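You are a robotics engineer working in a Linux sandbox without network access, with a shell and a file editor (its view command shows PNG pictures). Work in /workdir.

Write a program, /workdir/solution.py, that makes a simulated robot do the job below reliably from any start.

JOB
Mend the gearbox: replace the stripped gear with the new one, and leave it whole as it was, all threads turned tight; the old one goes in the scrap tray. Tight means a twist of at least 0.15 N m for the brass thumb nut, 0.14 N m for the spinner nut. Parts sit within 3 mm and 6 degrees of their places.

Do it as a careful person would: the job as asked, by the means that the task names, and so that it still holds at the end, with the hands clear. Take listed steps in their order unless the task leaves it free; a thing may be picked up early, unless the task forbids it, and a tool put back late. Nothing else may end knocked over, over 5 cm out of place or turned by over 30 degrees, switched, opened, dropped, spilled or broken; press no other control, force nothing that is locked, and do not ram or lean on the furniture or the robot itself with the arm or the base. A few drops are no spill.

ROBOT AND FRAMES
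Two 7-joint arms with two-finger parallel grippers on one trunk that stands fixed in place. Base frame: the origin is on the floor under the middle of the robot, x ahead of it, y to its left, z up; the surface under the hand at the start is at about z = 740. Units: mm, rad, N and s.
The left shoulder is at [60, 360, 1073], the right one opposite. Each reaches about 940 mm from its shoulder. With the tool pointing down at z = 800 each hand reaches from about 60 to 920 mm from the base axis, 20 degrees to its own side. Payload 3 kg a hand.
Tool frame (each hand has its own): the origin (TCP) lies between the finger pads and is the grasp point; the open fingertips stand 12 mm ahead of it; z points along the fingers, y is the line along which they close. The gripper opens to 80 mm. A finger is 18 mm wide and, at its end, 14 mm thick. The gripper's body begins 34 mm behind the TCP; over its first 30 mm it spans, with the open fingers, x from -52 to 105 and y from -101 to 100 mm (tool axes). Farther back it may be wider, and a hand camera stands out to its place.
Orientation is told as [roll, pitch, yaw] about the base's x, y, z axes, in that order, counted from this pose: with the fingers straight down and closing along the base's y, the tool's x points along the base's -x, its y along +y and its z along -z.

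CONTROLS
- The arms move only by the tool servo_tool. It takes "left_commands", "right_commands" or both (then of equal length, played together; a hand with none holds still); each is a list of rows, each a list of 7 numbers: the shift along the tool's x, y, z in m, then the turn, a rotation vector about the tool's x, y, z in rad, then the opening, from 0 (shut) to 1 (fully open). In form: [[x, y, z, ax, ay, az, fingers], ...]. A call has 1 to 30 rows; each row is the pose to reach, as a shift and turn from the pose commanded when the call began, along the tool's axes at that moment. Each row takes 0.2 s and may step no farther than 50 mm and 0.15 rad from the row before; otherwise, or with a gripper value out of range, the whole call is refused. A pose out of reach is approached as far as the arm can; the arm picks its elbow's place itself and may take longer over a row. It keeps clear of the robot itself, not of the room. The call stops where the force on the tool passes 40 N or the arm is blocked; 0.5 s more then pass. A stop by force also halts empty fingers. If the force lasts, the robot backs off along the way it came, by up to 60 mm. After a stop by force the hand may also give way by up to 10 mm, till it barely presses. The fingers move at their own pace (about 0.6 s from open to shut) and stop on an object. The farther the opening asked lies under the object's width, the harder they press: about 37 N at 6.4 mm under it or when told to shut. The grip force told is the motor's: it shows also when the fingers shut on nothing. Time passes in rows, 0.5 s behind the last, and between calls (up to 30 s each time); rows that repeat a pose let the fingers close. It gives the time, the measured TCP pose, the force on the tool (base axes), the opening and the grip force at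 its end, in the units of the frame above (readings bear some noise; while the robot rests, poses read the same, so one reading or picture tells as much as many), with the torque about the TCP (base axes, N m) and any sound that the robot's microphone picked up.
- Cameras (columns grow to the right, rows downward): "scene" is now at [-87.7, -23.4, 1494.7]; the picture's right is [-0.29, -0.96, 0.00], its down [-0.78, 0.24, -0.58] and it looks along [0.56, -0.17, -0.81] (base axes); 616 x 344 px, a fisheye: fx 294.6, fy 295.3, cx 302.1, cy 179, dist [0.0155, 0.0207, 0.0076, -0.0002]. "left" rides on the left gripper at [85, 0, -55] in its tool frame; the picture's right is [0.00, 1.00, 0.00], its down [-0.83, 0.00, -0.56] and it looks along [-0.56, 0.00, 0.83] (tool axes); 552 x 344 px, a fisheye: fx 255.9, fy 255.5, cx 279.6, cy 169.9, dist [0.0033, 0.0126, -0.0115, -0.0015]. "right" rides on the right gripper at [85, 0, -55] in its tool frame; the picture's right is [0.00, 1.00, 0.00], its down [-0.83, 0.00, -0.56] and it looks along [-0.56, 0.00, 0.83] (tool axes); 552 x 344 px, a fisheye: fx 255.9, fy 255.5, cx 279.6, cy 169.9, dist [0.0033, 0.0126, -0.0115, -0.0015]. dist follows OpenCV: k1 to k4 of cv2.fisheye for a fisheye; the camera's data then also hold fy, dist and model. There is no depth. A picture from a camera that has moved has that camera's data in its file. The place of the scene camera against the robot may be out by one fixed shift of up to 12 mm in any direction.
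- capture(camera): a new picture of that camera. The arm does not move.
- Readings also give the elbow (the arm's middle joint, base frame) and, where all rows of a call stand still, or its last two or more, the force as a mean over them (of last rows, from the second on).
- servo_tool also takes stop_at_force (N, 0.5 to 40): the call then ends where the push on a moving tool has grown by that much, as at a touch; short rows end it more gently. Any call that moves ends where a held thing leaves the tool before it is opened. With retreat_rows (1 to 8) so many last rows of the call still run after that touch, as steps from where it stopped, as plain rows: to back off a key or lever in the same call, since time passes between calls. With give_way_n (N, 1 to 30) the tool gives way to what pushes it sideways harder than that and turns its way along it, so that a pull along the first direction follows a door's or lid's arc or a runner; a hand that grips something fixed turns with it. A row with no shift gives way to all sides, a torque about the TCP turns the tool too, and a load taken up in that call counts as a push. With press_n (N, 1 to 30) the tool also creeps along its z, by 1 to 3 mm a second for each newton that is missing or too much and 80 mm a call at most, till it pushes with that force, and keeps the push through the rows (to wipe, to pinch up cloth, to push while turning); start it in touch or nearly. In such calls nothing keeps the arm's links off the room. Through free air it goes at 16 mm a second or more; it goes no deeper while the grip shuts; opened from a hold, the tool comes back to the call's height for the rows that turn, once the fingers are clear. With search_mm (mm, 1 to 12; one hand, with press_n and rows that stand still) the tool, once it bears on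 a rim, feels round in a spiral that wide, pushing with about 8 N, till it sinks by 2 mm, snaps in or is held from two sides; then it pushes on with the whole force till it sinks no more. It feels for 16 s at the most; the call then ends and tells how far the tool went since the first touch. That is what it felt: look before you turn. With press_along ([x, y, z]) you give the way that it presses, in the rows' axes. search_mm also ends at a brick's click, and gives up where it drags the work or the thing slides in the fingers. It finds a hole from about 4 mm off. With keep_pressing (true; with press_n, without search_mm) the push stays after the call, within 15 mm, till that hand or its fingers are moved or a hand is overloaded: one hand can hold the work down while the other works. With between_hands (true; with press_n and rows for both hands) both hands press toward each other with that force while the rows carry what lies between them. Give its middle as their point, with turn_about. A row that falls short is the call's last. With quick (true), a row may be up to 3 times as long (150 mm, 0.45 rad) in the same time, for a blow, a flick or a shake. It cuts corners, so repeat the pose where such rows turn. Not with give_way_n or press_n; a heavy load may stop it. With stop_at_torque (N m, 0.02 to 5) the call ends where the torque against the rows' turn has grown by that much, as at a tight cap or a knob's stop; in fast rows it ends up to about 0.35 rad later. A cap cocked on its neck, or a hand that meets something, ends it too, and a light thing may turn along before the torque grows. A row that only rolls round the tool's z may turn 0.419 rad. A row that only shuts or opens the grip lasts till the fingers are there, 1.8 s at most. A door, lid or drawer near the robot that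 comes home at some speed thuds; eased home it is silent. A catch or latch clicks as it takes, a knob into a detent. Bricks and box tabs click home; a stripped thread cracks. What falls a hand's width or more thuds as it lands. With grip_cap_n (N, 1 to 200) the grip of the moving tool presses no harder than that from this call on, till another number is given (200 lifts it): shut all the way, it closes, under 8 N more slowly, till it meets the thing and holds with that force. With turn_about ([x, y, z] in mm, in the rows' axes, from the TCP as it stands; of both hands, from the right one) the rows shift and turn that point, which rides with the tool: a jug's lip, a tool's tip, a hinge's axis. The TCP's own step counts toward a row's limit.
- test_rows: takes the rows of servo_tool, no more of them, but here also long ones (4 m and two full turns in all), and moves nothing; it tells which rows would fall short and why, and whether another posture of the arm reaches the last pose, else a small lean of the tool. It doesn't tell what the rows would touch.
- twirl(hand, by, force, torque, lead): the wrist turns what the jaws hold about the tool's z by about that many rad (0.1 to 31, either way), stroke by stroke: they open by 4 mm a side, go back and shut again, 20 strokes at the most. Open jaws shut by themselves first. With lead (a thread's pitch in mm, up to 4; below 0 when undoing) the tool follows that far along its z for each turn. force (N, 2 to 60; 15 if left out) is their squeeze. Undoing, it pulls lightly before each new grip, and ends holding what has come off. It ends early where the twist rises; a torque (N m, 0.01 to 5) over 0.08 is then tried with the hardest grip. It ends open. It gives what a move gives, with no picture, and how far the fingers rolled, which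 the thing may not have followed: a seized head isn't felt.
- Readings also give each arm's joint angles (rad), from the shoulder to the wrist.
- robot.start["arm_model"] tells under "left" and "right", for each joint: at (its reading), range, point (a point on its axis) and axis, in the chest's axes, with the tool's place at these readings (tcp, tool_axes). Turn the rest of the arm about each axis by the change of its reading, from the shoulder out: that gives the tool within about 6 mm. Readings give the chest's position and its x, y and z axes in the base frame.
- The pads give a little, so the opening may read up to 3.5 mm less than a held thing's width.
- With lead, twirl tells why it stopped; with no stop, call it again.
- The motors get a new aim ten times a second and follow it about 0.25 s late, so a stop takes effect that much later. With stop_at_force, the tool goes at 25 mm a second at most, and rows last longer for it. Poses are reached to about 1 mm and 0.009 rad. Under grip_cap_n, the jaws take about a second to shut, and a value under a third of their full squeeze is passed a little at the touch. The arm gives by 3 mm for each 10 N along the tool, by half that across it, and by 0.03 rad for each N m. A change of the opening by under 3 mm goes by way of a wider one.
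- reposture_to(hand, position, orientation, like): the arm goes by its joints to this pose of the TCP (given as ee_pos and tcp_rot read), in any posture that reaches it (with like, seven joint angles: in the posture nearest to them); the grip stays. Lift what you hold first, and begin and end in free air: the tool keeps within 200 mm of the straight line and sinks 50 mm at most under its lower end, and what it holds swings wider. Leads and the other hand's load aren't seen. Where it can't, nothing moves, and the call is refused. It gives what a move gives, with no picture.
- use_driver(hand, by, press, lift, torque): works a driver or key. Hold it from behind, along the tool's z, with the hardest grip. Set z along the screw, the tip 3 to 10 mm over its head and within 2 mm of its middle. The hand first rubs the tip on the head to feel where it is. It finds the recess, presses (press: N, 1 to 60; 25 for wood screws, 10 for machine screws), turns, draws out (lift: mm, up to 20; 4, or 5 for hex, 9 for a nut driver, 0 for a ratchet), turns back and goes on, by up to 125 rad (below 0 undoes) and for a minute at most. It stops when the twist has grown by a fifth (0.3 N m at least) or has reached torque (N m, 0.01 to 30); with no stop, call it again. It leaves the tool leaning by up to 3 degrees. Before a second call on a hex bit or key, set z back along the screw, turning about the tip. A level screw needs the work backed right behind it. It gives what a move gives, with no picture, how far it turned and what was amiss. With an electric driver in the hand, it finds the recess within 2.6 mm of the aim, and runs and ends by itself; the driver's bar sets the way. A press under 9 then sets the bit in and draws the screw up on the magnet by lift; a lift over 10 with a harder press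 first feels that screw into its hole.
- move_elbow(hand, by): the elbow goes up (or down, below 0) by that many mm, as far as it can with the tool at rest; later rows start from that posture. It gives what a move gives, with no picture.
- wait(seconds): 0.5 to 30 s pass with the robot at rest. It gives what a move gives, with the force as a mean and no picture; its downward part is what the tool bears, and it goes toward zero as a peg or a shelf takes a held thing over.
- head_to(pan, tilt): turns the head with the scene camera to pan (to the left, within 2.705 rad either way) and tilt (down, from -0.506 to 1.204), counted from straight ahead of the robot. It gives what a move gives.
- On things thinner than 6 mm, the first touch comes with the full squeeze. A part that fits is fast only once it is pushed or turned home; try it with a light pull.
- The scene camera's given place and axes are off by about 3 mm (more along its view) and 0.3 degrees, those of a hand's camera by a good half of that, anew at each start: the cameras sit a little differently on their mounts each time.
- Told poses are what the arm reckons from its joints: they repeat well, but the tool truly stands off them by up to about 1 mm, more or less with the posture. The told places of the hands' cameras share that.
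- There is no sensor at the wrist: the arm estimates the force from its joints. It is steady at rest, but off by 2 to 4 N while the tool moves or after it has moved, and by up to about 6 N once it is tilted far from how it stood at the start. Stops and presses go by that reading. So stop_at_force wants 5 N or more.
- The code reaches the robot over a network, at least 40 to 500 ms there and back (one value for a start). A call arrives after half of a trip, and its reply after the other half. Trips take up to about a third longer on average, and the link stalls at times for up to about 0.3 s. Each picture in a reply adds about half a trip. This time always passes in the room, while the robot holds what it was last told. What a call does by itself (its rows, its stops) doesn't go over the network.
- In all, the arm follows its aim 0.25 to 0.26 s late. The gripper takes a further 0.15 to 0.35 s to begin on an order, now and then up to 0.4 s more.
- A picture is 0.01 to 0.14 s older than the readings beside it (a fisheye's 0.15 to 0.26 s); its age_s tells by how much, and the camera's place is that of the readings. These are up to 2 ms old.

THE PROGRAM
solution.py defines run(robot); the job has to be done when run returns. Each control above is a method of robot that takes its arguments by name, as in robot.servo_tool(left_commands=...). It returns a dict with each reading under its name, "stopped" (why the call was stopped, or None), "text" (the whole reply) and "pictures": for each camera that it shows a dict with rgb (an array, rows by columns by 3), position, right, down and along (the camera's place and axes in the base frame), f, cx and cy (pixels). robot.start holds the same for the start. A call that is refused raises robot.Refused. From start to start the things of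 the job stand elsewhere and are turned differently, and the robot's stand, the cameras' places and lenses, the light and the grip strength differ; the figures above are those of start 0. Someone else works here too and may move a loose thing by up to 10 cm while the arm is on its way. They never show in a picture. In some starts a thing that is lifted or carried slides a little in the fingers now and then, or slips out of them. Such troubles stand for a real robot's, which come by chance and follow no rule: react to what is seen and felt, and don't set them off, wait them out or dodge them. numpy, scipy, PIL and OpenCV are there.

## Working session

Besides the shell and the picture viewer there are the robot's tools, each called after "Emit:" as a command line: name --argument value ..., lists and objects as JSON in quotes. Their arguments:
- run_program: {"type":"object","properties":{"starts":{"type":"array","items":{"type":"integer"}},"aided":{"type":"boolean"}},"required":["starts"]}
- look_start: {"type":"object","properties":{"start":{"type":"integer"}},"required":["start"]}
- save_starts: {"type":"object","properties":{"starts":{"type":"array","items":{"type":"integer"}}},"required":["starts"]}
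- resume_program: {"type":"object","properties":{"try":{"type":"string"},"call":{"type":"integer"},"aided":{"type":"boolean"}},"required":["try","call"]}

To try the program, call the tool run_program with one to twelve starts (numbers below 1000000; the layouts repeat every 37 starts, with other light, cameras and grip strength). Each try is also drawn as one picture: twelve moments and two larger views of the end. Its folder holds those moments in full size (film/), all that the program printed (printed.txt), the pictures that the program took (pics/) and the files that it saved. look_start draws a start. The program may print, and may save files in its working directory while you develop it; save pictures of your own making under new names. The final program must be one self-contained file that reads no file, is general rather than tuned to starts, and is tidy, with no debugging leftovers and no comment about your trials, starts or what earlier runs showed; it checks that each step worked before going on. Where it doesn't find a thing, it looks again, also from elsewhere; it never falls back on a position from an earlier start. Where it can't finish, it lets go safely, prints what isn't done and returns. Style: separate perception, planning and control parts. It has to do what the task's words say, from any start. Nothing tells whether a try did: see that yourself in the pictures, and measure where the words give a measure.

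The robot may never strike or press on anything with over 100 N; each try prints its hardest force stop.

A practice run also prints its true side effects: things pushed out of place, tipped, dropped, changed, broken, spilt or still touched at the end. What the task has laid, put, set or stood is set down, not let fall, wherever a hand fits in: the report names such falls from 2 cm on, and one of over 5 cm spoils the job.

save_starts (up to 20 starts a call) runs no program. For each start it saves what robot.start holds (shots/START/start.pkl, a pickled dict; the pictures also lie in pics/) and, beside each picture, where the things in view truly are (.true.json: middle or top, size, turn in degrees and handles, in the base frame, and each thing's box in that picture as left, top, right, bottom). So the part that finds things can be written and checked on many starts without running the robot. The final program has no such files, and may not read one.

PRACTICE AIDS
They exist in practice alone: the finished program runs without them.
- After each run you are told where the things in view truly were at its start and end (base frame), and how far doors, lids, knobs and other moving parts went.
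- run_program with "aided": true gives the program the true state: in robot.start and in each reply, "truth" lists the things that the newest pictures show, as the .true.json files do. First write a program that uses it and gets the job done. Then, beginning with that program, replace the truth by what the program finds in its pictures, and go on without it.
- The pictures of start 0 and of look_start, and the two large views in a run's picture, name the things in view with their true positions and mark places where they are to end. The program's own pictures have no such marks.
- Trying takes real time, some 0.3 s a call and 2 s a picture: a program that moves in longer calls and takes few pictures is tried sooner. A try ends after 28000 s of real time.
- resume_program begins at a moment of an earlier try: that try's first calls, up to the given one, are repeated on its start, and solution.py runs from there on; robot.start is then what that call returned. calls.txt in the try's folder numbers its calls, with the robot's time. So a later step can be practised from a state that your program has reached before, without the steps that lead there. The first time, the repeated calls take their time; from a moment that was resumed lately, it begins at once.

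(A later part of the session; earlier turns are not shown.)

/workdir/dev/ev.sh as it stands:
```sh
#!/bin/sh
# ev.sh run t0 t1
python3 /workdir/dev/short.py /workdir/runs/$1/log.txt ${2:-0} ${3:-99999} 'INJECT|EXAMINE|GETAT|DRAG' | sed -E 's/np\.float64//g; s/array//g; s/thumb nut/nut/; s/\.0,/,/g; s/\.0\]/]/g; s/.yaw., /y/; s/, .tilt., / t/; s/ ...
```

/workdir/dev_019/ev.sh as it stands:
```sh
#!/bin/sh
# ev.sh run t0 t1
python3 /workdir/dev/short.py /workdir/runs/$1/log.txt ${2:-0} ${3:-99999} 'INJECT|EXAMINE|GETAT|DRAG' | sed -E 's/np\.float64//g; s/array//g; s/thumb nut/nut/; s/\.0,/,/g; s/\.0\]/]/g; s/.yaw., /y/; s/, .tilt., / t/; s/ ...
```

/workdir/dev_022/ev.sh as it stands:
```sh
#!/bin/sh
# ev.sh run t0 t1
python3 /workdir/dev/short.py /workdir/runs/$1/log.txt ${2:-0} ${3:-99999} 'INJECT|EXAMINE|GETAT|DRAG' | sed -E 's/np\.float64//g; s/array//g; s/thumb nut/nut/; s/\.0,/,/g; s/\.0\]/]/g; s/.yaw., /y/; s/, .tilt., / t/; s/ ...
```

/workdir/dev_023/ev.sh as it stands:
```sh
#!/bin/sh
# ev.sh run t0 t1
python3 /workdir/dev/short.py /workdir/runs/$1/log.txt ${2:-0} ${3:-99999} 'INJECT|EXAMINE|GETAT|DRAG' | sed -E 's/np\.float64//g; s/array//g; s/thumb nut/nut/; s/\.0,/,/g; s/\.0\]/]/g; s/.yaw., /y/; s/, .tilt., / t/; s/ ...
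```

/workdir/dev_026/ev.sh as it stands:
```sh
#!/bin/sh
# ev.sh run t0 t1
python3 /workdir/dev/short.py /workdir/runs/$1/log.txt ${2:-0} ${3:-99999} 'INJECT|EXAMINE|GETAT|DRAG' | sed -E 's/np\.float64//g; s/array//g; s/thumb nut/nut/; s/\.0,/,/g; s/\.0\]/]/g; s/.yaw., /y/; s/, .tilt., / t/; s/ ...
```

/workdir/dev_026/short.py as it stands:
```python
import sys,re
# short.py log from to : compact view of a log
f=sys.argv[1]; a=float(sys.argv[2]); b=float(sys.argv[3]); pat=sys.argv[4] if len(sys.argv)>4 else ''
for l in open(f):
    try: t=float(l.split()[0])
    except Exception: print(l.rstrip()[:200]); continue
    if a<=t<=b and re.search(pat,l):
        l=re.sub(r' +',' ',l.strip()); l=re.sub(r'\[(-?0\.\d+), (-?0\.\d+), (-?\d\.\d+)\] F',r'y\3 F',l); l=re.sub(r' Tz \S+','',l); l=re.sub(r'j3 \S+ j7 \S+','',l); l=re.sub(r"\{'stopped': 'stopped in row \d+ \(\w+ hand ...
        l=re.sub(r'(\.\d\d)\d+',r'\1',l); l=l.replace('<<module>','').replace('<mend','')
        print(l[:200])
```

```bash
cd /workdir && for s in 94 169; do sh dev/ev.sh 035_start$s | grep -E "first nut" | head -5; done; grep -E "limit" runs/035_start116/log.txt | cut -c1-200; for d in 035_start158 029_start126; do echo $d; grep -E "propelle" runs/$d/log.txt | awk '$1>600' | sed -E 's/ +/ /g; s/F \[[^]]*\]//; s/j3 \S+ j7 \S+//; s/w \S+ g\S+//' | grep -v -E "EXAM|GETAT" | tail -26 | cut -c1-190; done
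```

```text
421.7 INJECT first nut [621.6 466.0 803. ] ['carry']
289.7 INJECT first nut [615.3 96.7 852. ] ['carry']
336.5 EXAMINE first nut [602.2 93.4 747. ] True [605.2 93.4 740. ] yaw 42 lean 0 slope 0 TRUE ([605, 93, 747], y70 t0)
336.5 GETAT first nut [605.2 93.4 740. ] lean 0 side 1 pitch 0 turn 0
884.5 GETAT first nut [623.4 423.7 749. ] lean 0 side 1 pitch 0 turn 0
900.2 INJECT first nut [621.9 365.3 804.4 ] ['carry', 'start_thread']
  112.4 #43 carry<hover<lay_on l [732.2  93.6 908.4] [-0.035, -0.004, 1.137] F [0.2, -0.7, 0.7] Tz -0.21 w 38.2 g1 j3 -0.2 j7 1.4  {'stopped': 'stopped in row 5 (left hand): the force on the tool pass
035_start158
 1089.6 #531 carry<start_thread<attach l [750.1 248.8 896.4] [0.002, -0.002, 1.342]  Tz 0.07   {propelle [ -0.1 0.2 -37.4] y-95 t0} {spinner [-0.1 0.2 2.6] y147 t0} 
 1091.9 #532 feel_down<start_thread<attach l [749.6 249.2 884.2] [0.002, -0.002, 1.344]  Tz 0.04   {propelle [ 0.4 -0.2 -25.2] y-95 t0} {spinner [0.4 0.8 2.8] y149 t0} {'stopped': 'stopped i
 1092.7 #533 feel_down<start_thread<attach l [749.6 249.1 884.2] [0.002, -0.002, 1.342]  Tz 0.02   {propelle [ 0.4 -0.1 -25.2] y-95 t0} {spinner [0.4 0.9 1.8] y149 t0} 
 1093.5 #534 feel_down<start_thread<attach l [749.6 249.1 884.2] [0.002, 0.0, 1.342]  Tz -0.01   {propelle [ 0.4 -0.1 -25.2] y-95 t0} {spinner [0.4 0.9 2.8] y149 t0} 
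 1094.3 #535 start_thread<attach<fit l [749.6 249.1 884.2] [0.004, 0.0, 1.342]  Tz 0.02   {propelle [ 0.4 -0.1 -25.2] y-95 t0} {spinner [0.4 0.9 2.8] y149 t0} 
 1097.1 #536 start_thread<attach<fit l [750.1 249.4 883.6] [0.002, 0.003, 3.124]  Tz 0.02   {propelle [ -0.1 -0.4 -24.6] y-95 t0} {spinner [-0.1 0.6 2.4] y-108 t0} 
 1097.9 #537 pulls_free<start_thread<attach l [750.2 249.4 883.6] [0.002, 0.003, 3.122]  Tz 0.03   {propelle [ -0.2 -0.4 -24.6] y-95 t0} {spinner [-0.2 0.6 2.4] y-108 t0} 
 1102.9 #538 grip<screw_home<attach l [749.7 249.6 883.6] [0.002, 0.003, 1.342]  Tz -0.04   {propelle [ 0.3 -0.6 -24.6] y-95 t0} {spinner [0.3 0.4 2.4] y-108 t0} 
 1106.4 #539 screw_home<attach<fit l [749.8 249.1 882.9] [0.0, 0.002, 3.124]  Tz -0.05   {propelle [ 0.2 -0.1 -23.9] y-95 t0} {spinner [0.2 0.9 2.1] y-6 t0} 
 1111.2 #540 grip<screw_home<attach l [749.4 248.8 884.5] [-0.002, -0.005, 1.344]  Tz -0.02   {propelle [ 0.6 0.2 -25.5] y-95 t0} {spinner [0.6 1.2 0.5] y-6 t0} 
 1114.0 #541 screw_home<attach<fit l [749.9 249. 884. ] [-0.003, 0.002, 3.12]  Tz -0.01   {propelle [ 0.1 0. -25. ] y-95 t0} {spinner [0.1 1. 0. ] y97 t0} 
 1118.4 #542 grip<screw_home<attach l [749.6 249. 883.5] [0.0, -0.002, 1.338]  Tz -0.09   {propelle [ 0.4 0. -24.5] y-95 t0} {spinner [0.4 1. 0.5] y96 t0} 
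 1121.2 #543 screw_home<attach<fit l [750.1 249.3 883.1] [-0.002, 0.003, 3.121]  Tz 0.01   {propelle [ -0.1 -0.3 -24.1] y-95 t0} {spinner [-0.1 0.7 0.9] y-163 t0} 
 1126.4 #544 grip<screw_home<attach l [749.6 248.9 882.6] [-0.004, -0.002, 1.337]  Tz -0.09   {propelle [ 0.4 0.1 -23.6] y-95 t0} {spinner [0.4 1.1 1.4] y-163 t0} 
 1129.2 #545 screw_home<attach<fit l [750.3 249.2 881.9] [-0.002, 0.002, 3.117]  Tz -0.14   {propelle [ -0.3 -0.2 -22.9] y-95 t0} {spinner [-0.3 0.8 1.1] y-61 t0} 
 1133.8 #546 grip<screw_home<attach l [749.8 249.4 881.6] [-0.003, 0.002, 1.339]  Tz -0.07   {propelle [ 0.2 -0.4 -22.6] y-95 t0} {spinner [0.2 0.6 1.4] y-60 t0} 
 1137.3 #547 screw_home<attach<fit l [749.7 249.2 881.2] [-0.004, 0.0, 3.126]  Tz 0.11   {propelle [ 0.3 -0.2 -22.2] y-95 t0} {spinner [0.3 0.8 0.8] y42 t0} 
 1142.6 #548 grip<screw_home<attach l [749.6 248.9 881.2] [-0.002, 0.002, 1.343]  Tz -0.02   {propelle [ 0.4 0.1 -22.2] y-95 t0} {spinner [0.4 1.1 0.8] y42 t0} 
 1145.4 #549 screw_home<attach<fit l [750.2 249.2 880.7] [-0.003, 0.002, 3.115]  Tz -0.05   {propelle [ -0.2 -0.2 -21.7] y-95 t0} {spinner [-0.2 0.8 0.3] y144 t0} 
 1149.8 #550 grip<screw_home<attach l [749.5 248.8 879.6] [-0.002, 0.0, 1.339]  Tz -0.04   {propelle [ 0.5 0.2 -20.6] y-95 t0} {spinner [0.5 1.2 1.4] y144 t0} 
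 1152.7 #551 screw_home<attach<fit l [750.1 249.2 879.2] [-0.002, 0.0, 3.117]  Tz -0.1   {propelle [ -0.1 -0.2 -20.2] y-95 t0} {spinner [-0.1 0.8 1.8] y-113 t0} 
 1157.1 #552 grip<screw_home<attach l [749.5 249.1 878.3] [-0.002, -0.007, 1.339]  Tz -0.08   {propelle [ 0.5 -0.1 -19.3] y-95 t0} {spinner [0.5 0.9 2.7] y-113 t0} 
 1159.8 #553 screw_home<attach<fit l [749.9 249.2 879.3] [-0.002, 0.005, 3.128]  Tz 0.13   {propelle [ 0.1 -0.2 -20.3] y-95 t0} {spinner [0.1 0.8 0.7] y147 t0} 
 1164.4 #554 grip<screw_home<attach l [749.5 248.7 877.8] [0.0, 0.0, 1.339]  Tz 0.06   {propelle [ 0.5 0.3 -18.8] y-95 t0} {spinner [0.5 1.3 2.2] y147 t0} 
 1167.2 #555 screw_home<attach<fit l [749.4 249.1 878.8] [-0.003, -0.002, 3.126]  Tz 0.17   {propelle [ 0.6 -0.1 -19.8] y-95 t0} {spinner [0.6 0.9 1.2] y147 t0} 
 1170.6 #556 grip<screw_home<attach l [749.6 249.2 878.3] [-0.002, -0.001, -0.911]  Tz -0.1   {propelle [ 0.4 -0.2 -19.3] y-95 t0} {spinner [0.4 0.8 1.7] y147 t0} 
029_start126
 1320.2 #577 carry<start_thread<attach l [749.7 250.3 896. ] [0.0, -0.001, 1.335]  Tz -0.16   {propelle [ 0.3 -1.3 -37. ] y-94 t0} {spinner [ 0.3 -0.3 3. ] y155 t1} 
 1322.8 #578 feel_down<start_thread<attach l [749.9 249.6 884. ] [0.0, 0.0, 1.344]  Tz -0.17   {propelle [ 0.1 -0.6 -25. ] y-94 t0} {spinner [0.1 0.4 3. ] y153 t0} {'stopped': 'stopped in ro
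 1323.8 #579 feel_down<start_thread<attach l [749.9 249.6 884. ] [-0.002, -0.001, 1.344]  Tz -0.11   {propelle [ 0.1 -0.6 -25. ] y-94 t0} {spinner [0.1 0.4 2. ] y153 t0} 
 1324.8 #580 feel_down<start_thread<attach l [749.9 249.6 884. ] [0.0, 0.0, 1.344]  Tz -0.12   {propelle [ 0.1 -0.6 -25. ] y-94 t0} {spinner [0.1 0.4 3. ] y153 t0} 
 1325.7 #581 start_thread<attach<fit l [749.9 249.6 884. ] [0.0, -0.001, 1.344]  Tz -0.13   {propelle [ 0.1 -0.6 -25. ] y-94 t0} {spinner [0.1 0.4 2. ] y153 t0} 
 1328.7 #582 start_thread<attach<fit l [750.1 249.8 883.4] [-0.003, -0.001, 3.121]  Tz -0.16   {propelle [ -0.1 -0.8 -24.4] y-94 t0} {spinner [-0.1 0.2 2.6] y-105 t0} 
 1329.7 #583 pulls_free<start_thread<attach l [750.1 249.8 883.4] [-0.004, -0.002, 3.124]  Tz -0.22   {propelle [ -0.1 -0.8 -24.4] y-94 t0} {spinner [-0.1 0.2 2.6] y-105 t0} 
 1334.6 #584 grip<screw_home<attach l [749.9 250.1 883.7] [0.002, 0.001, 1.346]  Tz -0.19   {propelle [ 0.1 -1.1 -24.7] y-94 t0} {spinner [ 0.1 -0.1 2.3] y-105 t0} 
 1338.4 #585 screw_home<attach<fit l [749.7 249.9 883.2] [-0.002, -0.002, 3.124]  Tz -0.23   {propelle [ 0.3 -0.9 -24.2] y-94 t0} {spinner [0.3 0.1 1.8] y-3 t0} 
 1343.9 #586 grip<screw_home<attach l [749.9 249.2 884.4] [0.003, 0.0, 1.342]  Tz -0.22   {propelle [ 0.1 -0.2 -25.4] y-94 t0} {spinner [0.1 0.8 0.6] y-3 t0} 
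 1346.9 #587 screw_home<attach<fit l [750.2 249.6 883.9] [-0.004, 0.002, 3.124]  Tz -0.23   {propelle [ -0.2 -0.6 -24.9] y-94 t0} {spinner [-0.2 0.4 0.1] y101 t0} 
 1352.3 #588 grip<screw_home<attach l [749.8 249.4 882.4] [0.004, -0.003, 1.347]  Tz -0.19   {propelle [ 0.2 -0.4 -23.4] y-94 t0} {spinner [0.2 0.6 1.6] y101 t0} 
 1355.2 #589 screw_home<attach<fit l [750.2 249.7 881.9] [-0.003, -0.002, 3.117]  Tz -0.25   {propelle [ -0.2 -0.7 -22.9] y-94 t0} {spinner [-0.2 0.3 2.1] y-158 t0} 
 1360.0 #590 grip<screw_home<attach l [749.8 249.4 881.9] [0.004, -0.005, 1.347]  Tz -0.19   {propelle [ 0.2 -0.4 -22.9] y-94 t0} {spinner [0.2 0.6 2.1] y-158 t0} 
 1363.1 #591 screw_home<attach<fit l [750.2 249.8 881.3] [-0.004, 0.0, 3.119]  Tz -0.33   {propelle [ -0.2 -0.8 -22.3] y-94 t0} {spinner [-0.2 0.2 1.7] y-56 t0} 
 1368.3 #592 grip<screw_home<attach l [749.8 249.6 880.8] [0.005, 0.002, 1.347]  Tz -0.2   {propelle [ 0.2 -0.6 -21.8] y-94 t0} {spinner [0.2 0.4 2.2] y-56 t0} 
 1371.3 #593 screw_home<attach<fit l [750.2 249.8 880.3] [-0.004, 0.002, 3.117]  Tz -0.21   {propelle [ -0.2 -0.8 -21.3] y-94 t0} {spinner [-0.2 0.2 1.7] y45 t0} 
 1376.3 #594 grip<screw_home<attach l [750. 249.9 880.6] [0.002, -0.004, 1.346]  Tz -0.17   {propelle [ 0. -0.9 -21.6] y-94 t0} {spinner [0. 0.1 1.4] y45 t0} 
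 1380.1 #595 screw_home<attach<fit l [749.9 249.8 880.1] [-0.002, -0.004, 3.127]  Tz -0.19   {propelle [ 0.1 -0.8 -21.1] y-94 t0} {spinner [0.1 0.2 0.9] y147 t0} 
 1385.6 #596 grip<screw_home<attach l [749.9 249.2 880.7] [0.003, 0.002, 1.345]  Tz -0.15   {propelle [ 0.1 -0.2 -21.7] y-94 t0} {spinner [0.1 0.8 0.3] y147 t0} 
 1388.5 #597 screw_home<attach<fit l [750.3 249.8 880.3] [-0.003, -0.002, 3.119]  Tz -0.31   {propelle [ -0.3 -0.8 -21.3] y-94 t0} {spinner [-0.3 0.2 0.7] y-109 t0} 
 1393.5 #598 grip<screw_home<attach l [749.9 249.8 879. ] [0.002, 0.002, 1.344]  Tz -0.27   {propelle [ 0.1 -0.8 -20. ] y-94 t0} {spinner [0.1 0.2 2. ] y-109 t0} 
 1396.7 #599 screw_home<attach<fit l [748.8 249.8 879.9] [0.0, -0.004, 3.128]  Tz -0.24   {propelle [ 1.2 -0.8 -20.9] y-94 t0} {spinner [1.2 0.2 0.1] y152 t0} 
 1401.5 #600 grip<screw_home<attach l [749.7 249.1 877.9] [0.004, 0.002, 1.34]  Tz -0.26   {propelle [ 0.3 -0.1 -18.9] y-94 t0} {spinner [0.3 0.9 2.1] y152 t0} 
 1404.5 #601 screw_home<attach<fit l [749.2 250. 878.7] [-0.002, -0.003, 3.13]  Tz -0.12   {propelle [ 0.8 -1. -19.7] y-94 t0} {spinner [0.8 0. 2.3] y152 t0} 
 1408.3 #602 grip<screw_home<attach l [750.2 249.7 878.6] [-0.002, 0.005, -0.909]  Tz -0.29   {propelle [ -0.2 -0.7 -19.6] y-94 t0} {spinner [-0.2 0.3 1.4] y152 t0} 
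```

```bash
cd /workdir && cat dev/p_head.py dev/p_plan.py dev/p_ctrl.py
```

```text
"""Mend the gearbox: strip it down, swap the gear and build it up again.

The model describes the parts and the hand, perception finds things in the hand cameras'
pictures, planning picks hands, postures, paths and resting places, control moves the hands,
and the job ties the steps together. Lengths are in mm, angles in rad, places in the base frame.
"""
from collections import Counter
from contextlib import suppress
from dataclasses import dataclass, replace
from functools import lru_cache
from itertools import product

import cv2
import numpy as np
from scipy.ndimage import distance_transform_edt, gaussian_filter, map_coordinates, maximum_filter
from scipy.optimize import minimize
from scipy.spatial.transform import Rotation

# ----------------------------------------------------------------------------------------
# Model
# ----------------------------------------------------------------------------------------

TABLE = 740.0
UP = np.array([0.0, 0.0, 1.0])
QUARTER = np.pi / 2
TOOL_DOWN = np.diag([-1.0, 1.0, -1.0])
FULL_OPENING = 80.0
FINGERTIP = 12.0
FINGER_ROOM = 14.0
EMPTY_GRIP = 6.2    # shut fingers read no more than this on the bare shaft


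class Trouble(Exception):
    """A step has failed."""


class Lost(Trouble):
    """A thing cannot be found or got at."""


class Mishap(Trouble):
    """A step has failed in a way that a new attempt may put right."""


class Stopped(Mishap):
    """A move has ended short of its goal."""


class Missed(Mishap):
    """The fingers did not get hold of the part."""


class Slipped(Mishap):
    """The part has left the fingers and lies somewhere near the given thing."""

    def __init__(self, thing):
        super().__init__(f"the {thing.kind.name} has left the fingers")
        self.thing = thing


def heading(angle):
    return np.array([np.cos(angle), np.sin(angle)])


def wrap(angle, period=2 * np.pi):
    return (angle + period / 2) % period - period / 2


def at(xy, z):
    return np.array([xy[0], xy[1], z], float)


def distance(a, b):
    """Distance across the table."""
    return float(np.hypot(a[0] - b[0], a[1] - b[1]))


def spun(points, yaw):
    return Rotation.from_euler("z", yaw).apply(points)


def box(xs, ys, zs):
    return np.array(list(product(xs, ys, zs)), float)


def prism(outline, zs):
    return np.array([(x, y, z) for x, y in outline for z in zs], float)


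def drum(radius, zs, centre=(0, 0)):
    return prism(centre + radius * heading(np.arange(32) * np.pi / 16).T, zs)


def cone(*rings):
    return np.vstack([drum(radius, (z,)) for radius, z in rings])


def plate(length, width, corner, zs):
    x, y = length / 2 - corner, width / 2 - corner
    return np.vstack([drum(corner, zs, centre) for centre in product((-x, x), (-y, y))])


@dataclass(frozen=True, eq=False)
class Kind:
    """A kind of thing. Its own frame lies mid-underside, with x along its length."""
    name: str
    colour: str
    pieces: tuple           # convex solids, each a set of points
    level: float            # the height at which its outline shows best
    round: bool = False
    shown: int = None       # only so many pieces show its colour, the others mirror the ground
    marks: tuple = ()       # pale patches on it
    fittings: tuple = ()    # those of its pieces that may pass for brass
    holes: tuple = ()       # in its top: place along x, radius
    width: float = 0.0      # between the pads
    slack: float = 3.5      # by how much the opening may read less
    grip: float = 0.0       # height of the grip over its underside
    leeway: float = 5.5     # how much higher that grip may be
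    depth: float = 0.0      # how far ahead of the TCP that grip lies
    offset: float = 0.0     # how far along the tool's x its middle is held
    seat: float = 0.0       # height of its underside in the gearbox
    pitch: float = 0.0
    thread: float = 0.0     # length of thread engaged when it is home
    torque: float = 0.0
    leans: tuple = ()       # degrees about its y at which it can come to rest
    rolls: tuple = ()       # the same about its x
    lean: float = 0.0
    roll: float = 0.0
    astray: "Kind" = None   # the part that this is, while it lies toppled or askew

    @property
    def part(self):
        return self.astray or self

    @property
    def upright(self):
        return self.pieces is self.part.pieces

    @property
    def on_edge(self):
        return self.roll == QUARTER

    @property
    def height(self):
        return max(piece[:, 2].max() for piece in self.pieces)

    @property
    def radius(self):
        return max(np.hypot(piece[:, 0], piece[:, 1]).max() for piece in self.pieces)

    def toppled(self, degrees):
        """This kind fallen over towards its x. It is gripped across its widest ring."""
        ring = max(self.pieces, key=lambda piece: piece[:, 0].max())
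        turn = Rotation.from_euler("y", degrees, degrees=True)
        pieces = [turn.apply(piece - ring.mean(axis=0)) for piece in self.pieces]
        middle = -np.vstack(pieces)[:, 2].min()
        return replace(self, pieces=tuple(piece + middle * UP for piece in pieces), round=degrees == 180,
                       shown=self.shown if degrees < 60 else None, width=2 * self.radius,
                       grip=max(middle, 9), depth=7, lean=np.radians(degrees), astray=self)

    def rolled(self, degrees):
        """This kind turned about its length."""
        turn = Rotation.from_euler("x", degrees, degrees=True)
        pieces = [turn.apply(piece - self.height / 2 * UP) for piece in self.pieces]
        middle = -np.vstack(pieces)[:, 2].min()
        return replace(self, pieces=tuple(piece + middle * UP for piece in pieces),
                       roll=np.radians(degrees), astray=self)

    def askew(self):
        """This kind where it is not known to stand level. A flat part is then gripped as low as can be."""
        lower = 0 if self.part.round else 6
        return replace(self, grip=self.grip - lower, leeway=self.leeway + lower, astray=self.part)

    def as_lump(self):
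        """This kind as something to be gripped from any side, however wide it then is."""
        width = min(2 * self.radius, FULL_OPENING - FINGER_ROOM)
        return replace(self, round=True, width=width, slack=width - EMPTY_GRIP, lean=0.0)


STUD_OFFSET = 56.0
DECK = 807.0
SHAFT_TOP = 876.0
LEAFLET_SLOPE = 2.0
LEAFLET_HEIGHT = 270.0
BLADE = prism([(8, 3), (40, 15), (75, 12), (95, 6), (100, 0), (95, -5), (75, -7), (40, -7), (8, -3)], (4, 6))

NEW_GEAR = Kind("new gear", "grey", (drum(29, (0, 8)), drum(8, (8, 46))), level=6, round=True,
                width=16, grip=38, seat=808, leans=(119,))
OLD_GEAR = replace(NEW_GEAR, name="stripped gear", colour="tan")
GUARD = Kind("guard", "red", (plate(136, 36, 8, (0, 8)),), level=4,
             holes=((-STUD_OFFSET, 3), (0, 8.8), (STUD_OFFSET, 3)),
             width=36, grip=10.5, leeway=6.5, offset=44, seat=822, rolls=(90,))
NUT = Kind("thumb nut", "brass", (drum(11.5, (5, 14)), drum(7.6, (0, 5))), level=9.5, round=True,
           width=23, grip=15, seat=830, pitch=0.8, thread=5.2, torque=0.15, leans=(52, 90, 180))
NUTS = (replace(NUT, name="first thumb nut"), replace(NUT, name="second thumb nut"))
PROPELLER = Kind("propeller", "grey", (drum(9, (0, 10)), BLADE, spun(BLADE, np.pi)), level=5,
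                 holes=((0, 3.3),), width=18, grip=13, seat=854, rolls=(180,))
SPINNER = Kind("spinner nut", "grey", (cone((13, 15), (9.5, 23)), cone((9.5, 23), (3, 32)),
                                       drum(13.5, (4, 15)), drum(7, (0, 4))), level=20, round=True, shown=2,
               width=27, grip=14, seat=864, pitch=1.0, thread=6.4, torque=0.14, leans=(32, 90, 115))
TRAY = Kind("scrap tray", "red", (plate(150, 120, 12, (0, 4)),
                                  *(box((-68, 68), (s * 56, s * 60), (0, 28)) for s in (1, -1)),
                                  *(box((s * 71, s * 75), (-53, 53), (0, 28)) for s in (1, -1))), level=20)
BOARD = Kind("parts board", "tan", (box((-125, 125), (-85, 85), (0, 9)), drum(6, (0, 24), (95, 0)),
                                    *(box((-5, 35), (s * 32, s * 40), (0, 17)) for s in (1, -1))), level=6)
PLUG, PINION = box((-22, 22), (-48, -21), (0, 18)), drum(8, (60, 77), (35, 0))
STAND = Kind("gearbox", "blue",
             (box((-85, 85), (-50, 50), (0, 9)), box((-68, 68), (-21, 21), (0, DECK - TABLE)),
              drum(3, (60, SHAFT_TOP - TABLE)), PLUG, PINION,
              *(drum(radius, (60, top), (s * STUD_OFFSET, 0))
                for radius, top in ((7, 82), (2.5, 97)) for s in (1, -1))),
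             level=5, fittings=(PLUG, PINION),
             marks=(box((-45, 45), (31, 46), (9,)),
                    *(drum(5, (11,), xy) for xy in product((-73, 73), (-38, 38)))))

STRIP_ORDER = (SPINNER, PROPELLER, *NUTS, GUARD)
BUILD_ORDER = (NEW_GEAR, GUARD, *NUTS, PROPELLER, SPINNER)


@dataclass(frozen=True, eq=False)
class Thing:
    """Something of a known kind at a place."""
    kind: Kind
    pos: np.ndarray
    yaw: float = 0.0
    slope: float = 0.0      # by how much its x rises

    def to_base(self, points):
        return self.pos + Rotation.from_euler("yz", (-self.slope, self.yaw)).apply(points)

    @property
    def pieces(self):
        return [self.to_base(piece) for piece in self.kind.pieces]

    def passing_for(self, other):
        """Those of its pieces and patches that may be mistaken for the other thing."""
        colour = other.kind.colour
        if colour == self.kind.colour:
            return self.pieces
        if colour == "red":
            return []
        if colour == "brass" and self.kind.fittings:
            return [self.to_base(piece) for piece in self.kind.fittings]
        return ([piece for piece in self.pieces if piece[:, 2].max() > other.pos[2] + 3]
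                + [self.to_base(mark) for mark in self.kind.marks])

    def point(self, along, across=0.0, up=0.0):
        return self.to_base([along, across, up])

    def shifted(self, by):
        return replace(self, pos=self.pos + by)


def seated(part, stand):
    """The part at its place in the gearbox."""
    along = {NUTS[0]: STUD_OFFSET, NUTS[1]: -STUD_OFFSET}.get(part, 0)
    return Thing(part, at(stand.point(along), part.seat), stand.yaw)


@dataclass(frozen=True, eq=False)
class Pose:
    """A tool pose, with the angles that the robot tells, but not wrapped."""
    pos: np.ndarray
    yaw: float = 0.0
    pitch: float = 0.0
    roll: float = 0.0

    @property
    def angles(self):
        return np.array([self.yaw, self.pitch, self.roll])

    @property
    def leans(self):
        return bool(self.pitch or self.roll)

    @property
    def axes(self):
        return Rotation.from_euler("xyz", self.angles[::-1]).as_matrix() @ TOOL_DOWN

    def to_base(self, points):
        return self.pos + points @ self.axes.T

    def to_tool(self, points):
        return (points - self.pos) @ self.axes

    def shifted(self, by):
        return replace(self, pos=self.pos + by)

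    def turned(self, by):
        return replace(self, yaw=self.yaw + by)

    def at_height(self, z):
        return replace(self, pos=at(self.pos, z))

    def over(self, xy):
        return replace(self, pos=at(xy, self.pos[2]))

    def line_to(self, end, step=40.0):
        """Poses along a straight move, each within one row's reach of the one before."""
        shift, swing = end.pos - self.pos, end.angles - self.angles
        length, turn = np.linalg.norm(shift), np.abs(swing).sum()
        count = max(length / step, turn / 0.14)
        if not (self.leans or end.leans):
            count = min(count, max(length / 0.5, turn / 0.41))      # rows that only roll may turn farther
        shares = np.linspace(0, 1, max(1, int(np.ceil(count - 1e-6))) + 1)[1:-1]
        return [Pose(self.pos + s * shift, *(self.angles + s * swing)) for s in shares] + [end]


@dataclass(frozen=True)
class Load:
    """A part in the fingers, told by how it and the hand stood when it was lifted."""
    thing: Thing
    pose: Pose

    @property
    def kind(self):
        return self.thing.kind

    def pieces(self, pose):
        return [pose.to_base(self.pose.to_tool(piece)) for piece in self.thing.pieces]

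    def hang(self, pose):
        """How far it reaches down from the TCP."""
        return pose.pos[2] - np.vstack(self.pieces(pose))[:, 2].min()

    def yaw(self, pose):
        return self.thing.yaw + pose.yaw - self.pose.yaw


def finger_boxes(opening):
    """The fingers as ranges of x, y and z in the tool frame."""
    half = opening / 2
    return [((-10, 10), (s * half, s * (half + thickness)), zs) for s in (1, -1)
            for thickness, zs in ((15, (-5, 12)), (22, (-16, -5)), (29, (-34, -16)))]


BODY_BOXES = [((-22, 22), (-102, 102), (-44, -32)), ((-33, 33), (-102, 102), (-110, -42)),
              ((-42, 0), (-40, 40), (-46, -38)), ((-52, 0), (-40, 40), (-110, -45)),
              ((62, 75), (-25, 25), (-50, -38)), ((62, 94), (-25, 25), (-62, -49)),
              ((62, 107), (-25, 25), (-110, -62)), ((-55, 62), (-55, 55), (-150, -70)),
              ((-70, 70), (-70, 70), (-260, -150))]


# ----------------------------------------------------------------------------------------
# Planning
# ----------------------------------------------------------------------------------------

TRAVEL_HEIGHT = SHAFT_TOP + NEW_GEAR.grip + 14
CARRY_HEIGHT = TABLE + NEW_GEAR.height + 3
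PORCH = 135.0
DRAG_OPENING = 4.0
BLADE_PITCH = -0.2
ARM_LENGTH = 712.0
UPPER_ARM, FOREARM = 326.6, 392.8
WRIST_BACKBEND = 0.24
TILTS = np.radians([0, *(sign * tilt for tilt in (10, 14, 17, 20, 25, 30, 35) for sign in (-1, 1)), 45, 52, 56])
BOARD_SLOTS = {SPINNER: (-102, 0), NUTS[0]: (-104, 60), NUTS[1]: (-104, -60),
               PROPELLER: (-40, 0), GUARD: (17, 27)}


@dataclass(frozen=True)
class Arm:
    """What an arm can reach. Its side is 1 for the left one and -1 for the right one."""
    side: int
    shoulder: tuple

    def azimuth(self, xy):
        return float(np.arctan2(xy[1] - self.shoulder[1], xy[0] - self.shoulder[0]))

    def yaw_range(self, xy, outward=3.2):
        """The yaws at a place that keep the last joint off its limits."""
        return sorted(self.azimuth(xy) + self.side * np.array([-outward, 1.5]))

    def nearest_yaw(self, xy, yaw, period=2 * np.pi):
        """Of the yaws that come to the same, the one that suits the wrist best."""
        middle = np.mean(self.yaw_range(xy))
        return float(middle + wrap(yaw - middle, period))

    def easy_yaw(self, thing):
        """The yaw that suits the wrist for looking at the thing or gripping it."""
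        if thing.kind.round or not thing.kind.width:
            return self.azimuth(thing.pos)
        return self.nearest_yaw(thing.pos, thing.yaw, np.pi)

    def reaches(self, pose):
        """Leaning far towards the shoulder does not count, as it brings the wrist down."""
        along = pose.axes[:, 2]
        back = pose.pos - 207 * along - self.shoulder
        aside = back - (back @ along) * along
< truncated lines 391-601 >
...pivot), goal):
        path += path[-1].line_to(corner.at_height(start.pos[2]), step=30)
    corners = np.vstack(load.kind.pieces)
    bulk = load.thing.pos + spun(shell(zip(corners.min(axis=0), corners.max(axis=0))), load.thing.yaw)
    points = np.vstack([hand_points(load.kind.width), load.pose.to_tool(bulk)])
    floor = np.maximum(maximum_filter(terrain.heights, footprint=disc(5)) + 8, CARRY_HEIGHT)
    needs = []
    for pose in path:
        placed = pose.to_base(points)
        needs.append(pose.pos[2] + (BENCH.read(floor, placed) - placed[:, 2]).max())
    heights = maximum_filter(needs, 3)
    first = start.at_height(max(heights[0], start.pos[2]))
    return [first, first] + [pose.at_height(z) for pose, z in zip(path[1:], heights[1:])]


def plan_slot(hold, part, board, terrain):
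    """The part as it will lie on the parts board, or None. The board's free end faces the robot."""
    board = replace(board, yaw=wrap(board.yaw, np.pi))
    place = board.point(*BOARD_SLOTS[part])
    slot = Thing(part, place, hold.arm.nearest_yaw(place, board.yaw + QUARTER, np.pi))
    slot = Terrain([board], BENCH.blank()).settled(slot)
    is_free = terrain.settled(slot, spread=1.2).pos[2] <= slot.pos[2]
    return slot if is_free and plan_grip(hold, slot, terrain) else None


def plan_tray_place(hold, part, tray, terrain):
    """The part as it will stand in the tray when held in this way, or None."""
    for along, across in product((0, -26, 26), (0, -13, 13)):
        thing = Thing(part, tray.point(along, across, up=4))
        if plan_grip(hold, thing, terrain):
            return thing
    return None


def in_tray(thing, tray):
    along, across, _ = np.abs(spun(thing.pos - tray.pos, -tray.yaw))
    return along < 48 and across < 33


def free_room(part, places, yaw, mat, terrain):
    """How much bare mat would be left around the part at each of the places."""
    room = distance_transform_edt(mat & (terrain.heights <= TABLE), BENCH.cell)
    half_width = np.vstack(part.pieces)[:, 1].max()
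    spine = spun(np.outer(np.linspace(-1, 1, 9), (part.radius - half_width, 0, 0)), yaw)
    return BENCH.read(room, places[..., None, :] + spine).min(axis=-1) - half_width


def plan_free_place(part, holds, near, mat, terrain):
    """The part as it will stand on the bare mat at a place that suits all the holds."""
    places, options = BENCH.points(TABLE)[::5, ::5], []
    elbow_room = distance_transform_edt(hull_of(mat) & (terrain.heights < DECK), BENCH.cell)[::5, ::5]
    for yaw in [0.0] if part.round else np.radians(range(-90, 270, 45)):
        room = free_room(part, places, yaw, mat, terrain)
        costs = (np.linalg.norm(places - at(near, TABLE), axis=-1)
                 - 6 * np.minimum(room, 50) - 4 * np.minimum(elbow_room, 130))
        options += zip(costs[room > 12], (Thing(part, place, yaw) for place in places[room > 12]))
    for _, thing in sorted(options, key=lambda option: option[0]):
        if all(distance(thing.pos, hold.arm.shoulder) < ARM_LENGTH + 50 and plan_grip(hold, thing, terrain)
               for hold in holds):
            return thing
    raise Trouble(f"there is no free place for the {part.name}")


def plan_turnover(arm):
    """Where the arm shows the propeller, the other hand's way to a blade, and its pose after the turn."""
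    side = arm.side
    showing = Pose(np.add(arm.shoulder, (560, -300 * side, -155)), -side * QUARTER)
    tip = showing.pos + (0, -80 * side, PROPELLER.level - PROPELLER.grip)
    blade = Pose(tip, 0, BLADE_PITCH, side * QUARTER)
    ready = blade.shifted((0, -70 * side, 0))
    approach = [ready.shifted((-60, -100 * side, 120)), ready, blade]
    return showing, approach, replace(blade, pitch=BLADE_PITCH + np.pi)


def plan_look(arm, pose, terrain):
    """The nearest upright pose that the arm reaches and that is clear of the terrain."""
    pose = Pose(pose.pos, pose.yaw)
    for _ in range(60):
        pose = replace(pose, yaw=float(np.clip(pose.yaw, *arm.yaw_range(pose.pos))))
        raised = pose.at_height(max(pose.pos[2], terrain.lowest(pose, FULL_OPENING, 12) + 15))
        if arm.reaches(raised):
            return raised
        pose = pose.shifted(at(-10 * heading(arm.azimuth(pose.pos)), 0))
    return arm.lookout()


def viewpoints(arm, thing, terrain):
    """Poses to look for the thing from, each with how far from its last place to search."""
    above = Pose(at(thing.pos, TRAVEL_HEIGHT), arm.easy_yaw(thing))
    yield plan_look(arm, above, terrain), 130
    crosswise = above.turned(arm.side * (QUARTER if arm.side * above.yaw < -0.8 else -QUARTER))
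    yield plan_look(arm, crosswise, terrain), 130
    for k, turn in product(range(4), (0, -arm.side * np.pi)):
        around = above.shifted(at(140 * heading(k * QUARTER), 50))
        yield plan_look(arm, replace(around, yaw=arm.azimuth(around.pos) + turn), terrain), 300
    yield arm.lookout(), 600


def slant_viewpoints(arm, thing, terrain):
    """Poses close to the thing that show it slantwise from three sides."""
    height = min(2 * thing.kind.radius + 45, 130)
    poses = [plan_look(arm, Pose(thing.pos + at((47 - 0.85 * height) * heading(yaw), height), yaw), terrain)
             for yaw in arm.azimuth(thing.pos) + arm.side * np.array([1.2, -0.9, -3.0, 0.15, -1.95])]
    return sorted(poses, key=lambda pose: terrain.hides(thing, pose.to_base(CAMERA_PLACE)))[:3]


# ----------------------------------------------------------------------------------------
# Control
# ----------------------------------------------------------------------------------------

MAX_STEPS = 29
ELBOW_SWING = 1.25
PRESS = 1.5     # the arm gives by 0.3 mm a newton, so aiming this far too low presses with 5 N


class Hand:
    """One arm with its gripper and camera. It keeps the commanded pose and the last readings."""

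    def __init__(self, robot, name):
        self.robot, self.name = robot, name
        shoulder = np.add(robot.start["chest position"], robot.start["arm_model"][name]["point"][0])
        self.arm = Arm(1 if name == "left" else -1, tuple(shoulder))
        self.read(robot.start)
        self.adopt_reading()
        self.easy_joints = self.joints
        self.opening = min(self.width, FULL_OPENING)
        self.camera = self.load = None

    def read(self, reply):
        self.pos = np.array(reply[self.name + "_ee_pos"], float)
        self.rot = np.array(reply[self.name + "_tcp_rot"], float)
        self.joints = [float(angle) for angle in reply[self.name + "_joint angles"]]
        self.width = reply[self.name + "_gripper_width"]
        self.stopped = reply["stopped"] or ""

    def adopt_reading(self):
        roll, pitch = np.where(np.abs(self.rot[:2]) > 0.03, self.rot[:2], 0.0)
        self.aim = Pose(self.pos, self.arm.nearest_yaw(self.pos, self.rot[2]), pitch, roll)
        self.drifted = None

    def look(self):
        picture = self.robot.capture(camera=self.name)["pictures"][self.name]
        self.camera = self.camera or Camera(picture, self.width)
        hiding = [self.aim.to_base(box(*ranges)) for ranges in finger_boxes(self.width)]
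        return self.camera.view(picture, hiding + (self.load.pieces(self.aim) if self.load else []))

    def stray_turn(self):
        """The turn from the aim to the measured pose."""
        return Rotation.from_matrix(Pose(self.pos, *self.rot[::-1]).axes @ self.aim.axes.T).as_rotvec()

    def note_drift(self):
        """Rows are relative, so small errors add up. In free air the readings show them."""
        half_turn = Rotation.from_rotvec(self.stray_turn() / 2).as_matrix()
        self.drifted = (self.aim.pos + self.pos) / 2, half_turn @ self.aim.axes

    def rows(self, steps):
        """The steps as rows of a call, led by one that takes out any drift."""
        origin, axes = self.drifted or (self.aim.pos, self.aim.axes)
        rows, turn = [], np.zeros(3)
        for pose, opening in [(self.aim, self.opening)] * bool(self.drifted) + steps:
            nearest = Rotation.from_matrix(axes.T @ pose.axes).as_rotvec()
            angle = max(np.linalg.norm(nearest), 1e-9)
            turn = min((nearest * (1 + 2 * np.pi * k / angle) for k in (0, -1, 1)),
                       key=lambda option: np.linalg.norm(option - turn))
            shift = axes.T @ (pose.pos - origin) / 1000
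            rows.append([float(v) for v in (*shift, *turn, opening / FULL_OPENING)])
        return rows

    def play(self, steps, **options):
        """Go through the steps, each a pose and an opening; tells whether they ran to their end."""
        for first in range(0, len(steps), MAX_STEPS):
            self.servo(steps[first:first + MAX_STEPS], **options)
            if self.stopped:
                return False
        return True

    def servo(self, steps, **options):
        self.read(self.robot.servo_tool(**{self.name + "_commands": self.rows(steps)}, **options))
        (self.aim, self.opening), self.drifted = steps[-1], None
        touched = "stop_at_force" in options and "force" in self.stopped
        if touched:
            self.aim = self.aim.at_height(self.pos[2])
        if np.linalg.norm(self.pos - self.aim.pos) > 8 or np.linalg.norm(self.stray_turn()) > 0.07:
            self.stopped, touched = self.stopped or "it fell short", False
        if self.stopped and not touched:
            self.adopt_reading()
        if self.load:
            self.check_load()

    def check_load(self):
        stopped, load = self.stopped, self.load
        if "left the tool" in stopped:
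            self.read(self.robot.wait(seconds=1))
            self.stopped = stopped
        caught = "limit" in stopped and distance(self.pos, load.pose.pos) < 5
        if self.width < EMPTY_GRIP or caught:
            self.release(load.kind)
            raise Slipped(Thing(load.kind.part, at(self.pos, TABLE), load.yaw(self.aim)))

    def follow(self, poses, opening=None, step=40.0):
        """Go from pose to pose along straight lines."""
        opening = self.opening if opening is None else opening
        steps = [(pose, opening) for start, end in zip([self.aim, *poses], poses)
                 for pose in start.line_to(end, step)]
        if not self.play(steps):
            raise Stopped(f"the {self.name} hand was stopped: {self.stopped}")

    def move(self, pose, opening=None, step=40.0):
        self.follow([pose], opening, step)

    def fly(self, poses, opening=None, step=40.0):
        """Follow the poses through free air."""
        self.follow(poses, opening, step)
        self.note_drift()

    def travel(self, pose, opening=None):
        """Go to the pose over the top of all that stands on the bench."""
        start, goal = (end.at_height(max(end.pos[2], TRAVEL_HEIGHT)) for end in (self.aim, pose))
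        if distance(start.pos, goal.pos) > 1 or any(start.angles != goal.angles):
            if self.aim.pos[2] < TRAVEL_HEIGHT - 1:
                self.fly([start], step=30)
            if start.leans or goal.leans:
                pivot = self.arm.turning_place(start, goal)
                self.fly([start.over(pivot), goal.over(pivot)], opening)
            self.fly([goal], opening)
        if np.linalg.norm(self.aim.pos - pose.pos) > 0.01 or opening not in (None, self.opening):
            self.fly([pose], opening, step=30)

    def unwind(self):
        """Bring back an elbow that has swung round, as that narrows what the wrist can do."""
        if abs(self.joints[2]) > ELBOW_SWING and not self.load:
            self.travel(self.arm.lookout())
            with suppress(self.robot.Refused):
                self.read(self.robot.reposture_to(hand=self.name, position=self.aim.pos.tolist(),
                                                  orientation=[0.0, 0.0, 0.0], like=self.easy_joints))
                self.adopt_reading()

    def sink(self, z, step, force):
        """Sink towards the height z until the force is felt; tells whether it got there."""
        steps = [(pose, self.opening) for pose in self.aim.line_to(self.aim.at_height(z), step)]
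        return self.play(steps, stop_at_force=force)

    def feel_down(self, z, slow_from=None):
        """Sink towards the height z; tells whether something was met on the way.

        The force estimate is noisy, so a stop counts only if a second push gains nothing.
        """
        if slow_from is not None and self.aim.pos[2] > slow_from:
            self.sink(slow_from, step=5, force=9)
        for _ in range(8):
            if self.sink(z, step=2.5, force=6):
                if self.pos[2] < z + 1.2:
                    return False
                break
            stop = self.pos[2]
            self.play([(self.aim.at_height(stop - PRESS - 0.3), self.opening)])
            if self.stopped or self.pos[2] > stop - 0.7:
                break
        self.play([(self.aim.at_height(self.pos[2]), self.opening)])
        return True

    def pulls_free(self):
        """Whether what the fingers are shut on follows a light pull."""
        start = self.pos[2]
        self.move(self.aim.at_height(start + 3))
        return self.pos[2] > start + 1.5

    def drag(self, poses):
        """Put the fingertips on what lies under the first pose and slide it along, pressing lightly."""
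        top = poses[0].pos[2]
        self.travel(poses[0].at_height(top + 25), DRAG_OPENING)
        if self.feel_down(top - 20):
            steps = [(pose.at_height(self.pos[2]), DRAG_OPENING) for pose in poses for _ in range(2)]
            self.servo(steps, press_n=9, press_along=[float(v) for v in -UP @ self.aim.axes])
            self.adopt_reading()
        self.move(self.aim.shifted(10 * UP))

    def spans(self, part):
        return part.width - part.slack < self.width < part.width + 1.5

    def grip(self, part, pose=None):
        """Shut on the part; given a pose close by, open a little and go there first."""
        self.load, steps = None, []
        if pose:
            steps = [(p, part.width + 9) for p in [self.aim, *self.aim.line_to(pose), pose]]
        self.play(steps + [(pose or self.aim, 0.0)])
        if not self.spans(part):
            self.play([(self.aim, 0.0)] * 3)
        if self.stopped or not self.spans(part):
            self.release(part)
            raise Missed(f"the fingers did not close on the {part.name}")

    def release(self, part):
        self.load = None
        self.play([(self.aim, part.width + FINGER_ROOM)])

    def unclasp(self):
        """Let go of anything that the fingers are shut on without carrying it."""
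        if not self.load and self.opening == 0:
            self.play([(self.aim, min(self.width + FINGER_ROOM, FULL_OPENING))])

    def twirl(self, part, torque):
        """Turn the nut on a little; tells whether the twist rose to the torque."""
        self.read(self.robot.twirl(hand=self.name, by=2, force=60, torque=torque, lead=part.pitch))
        self.adopt_reading()
        self.opening = self.width
        return "rose to the torque" in self.stopped
```

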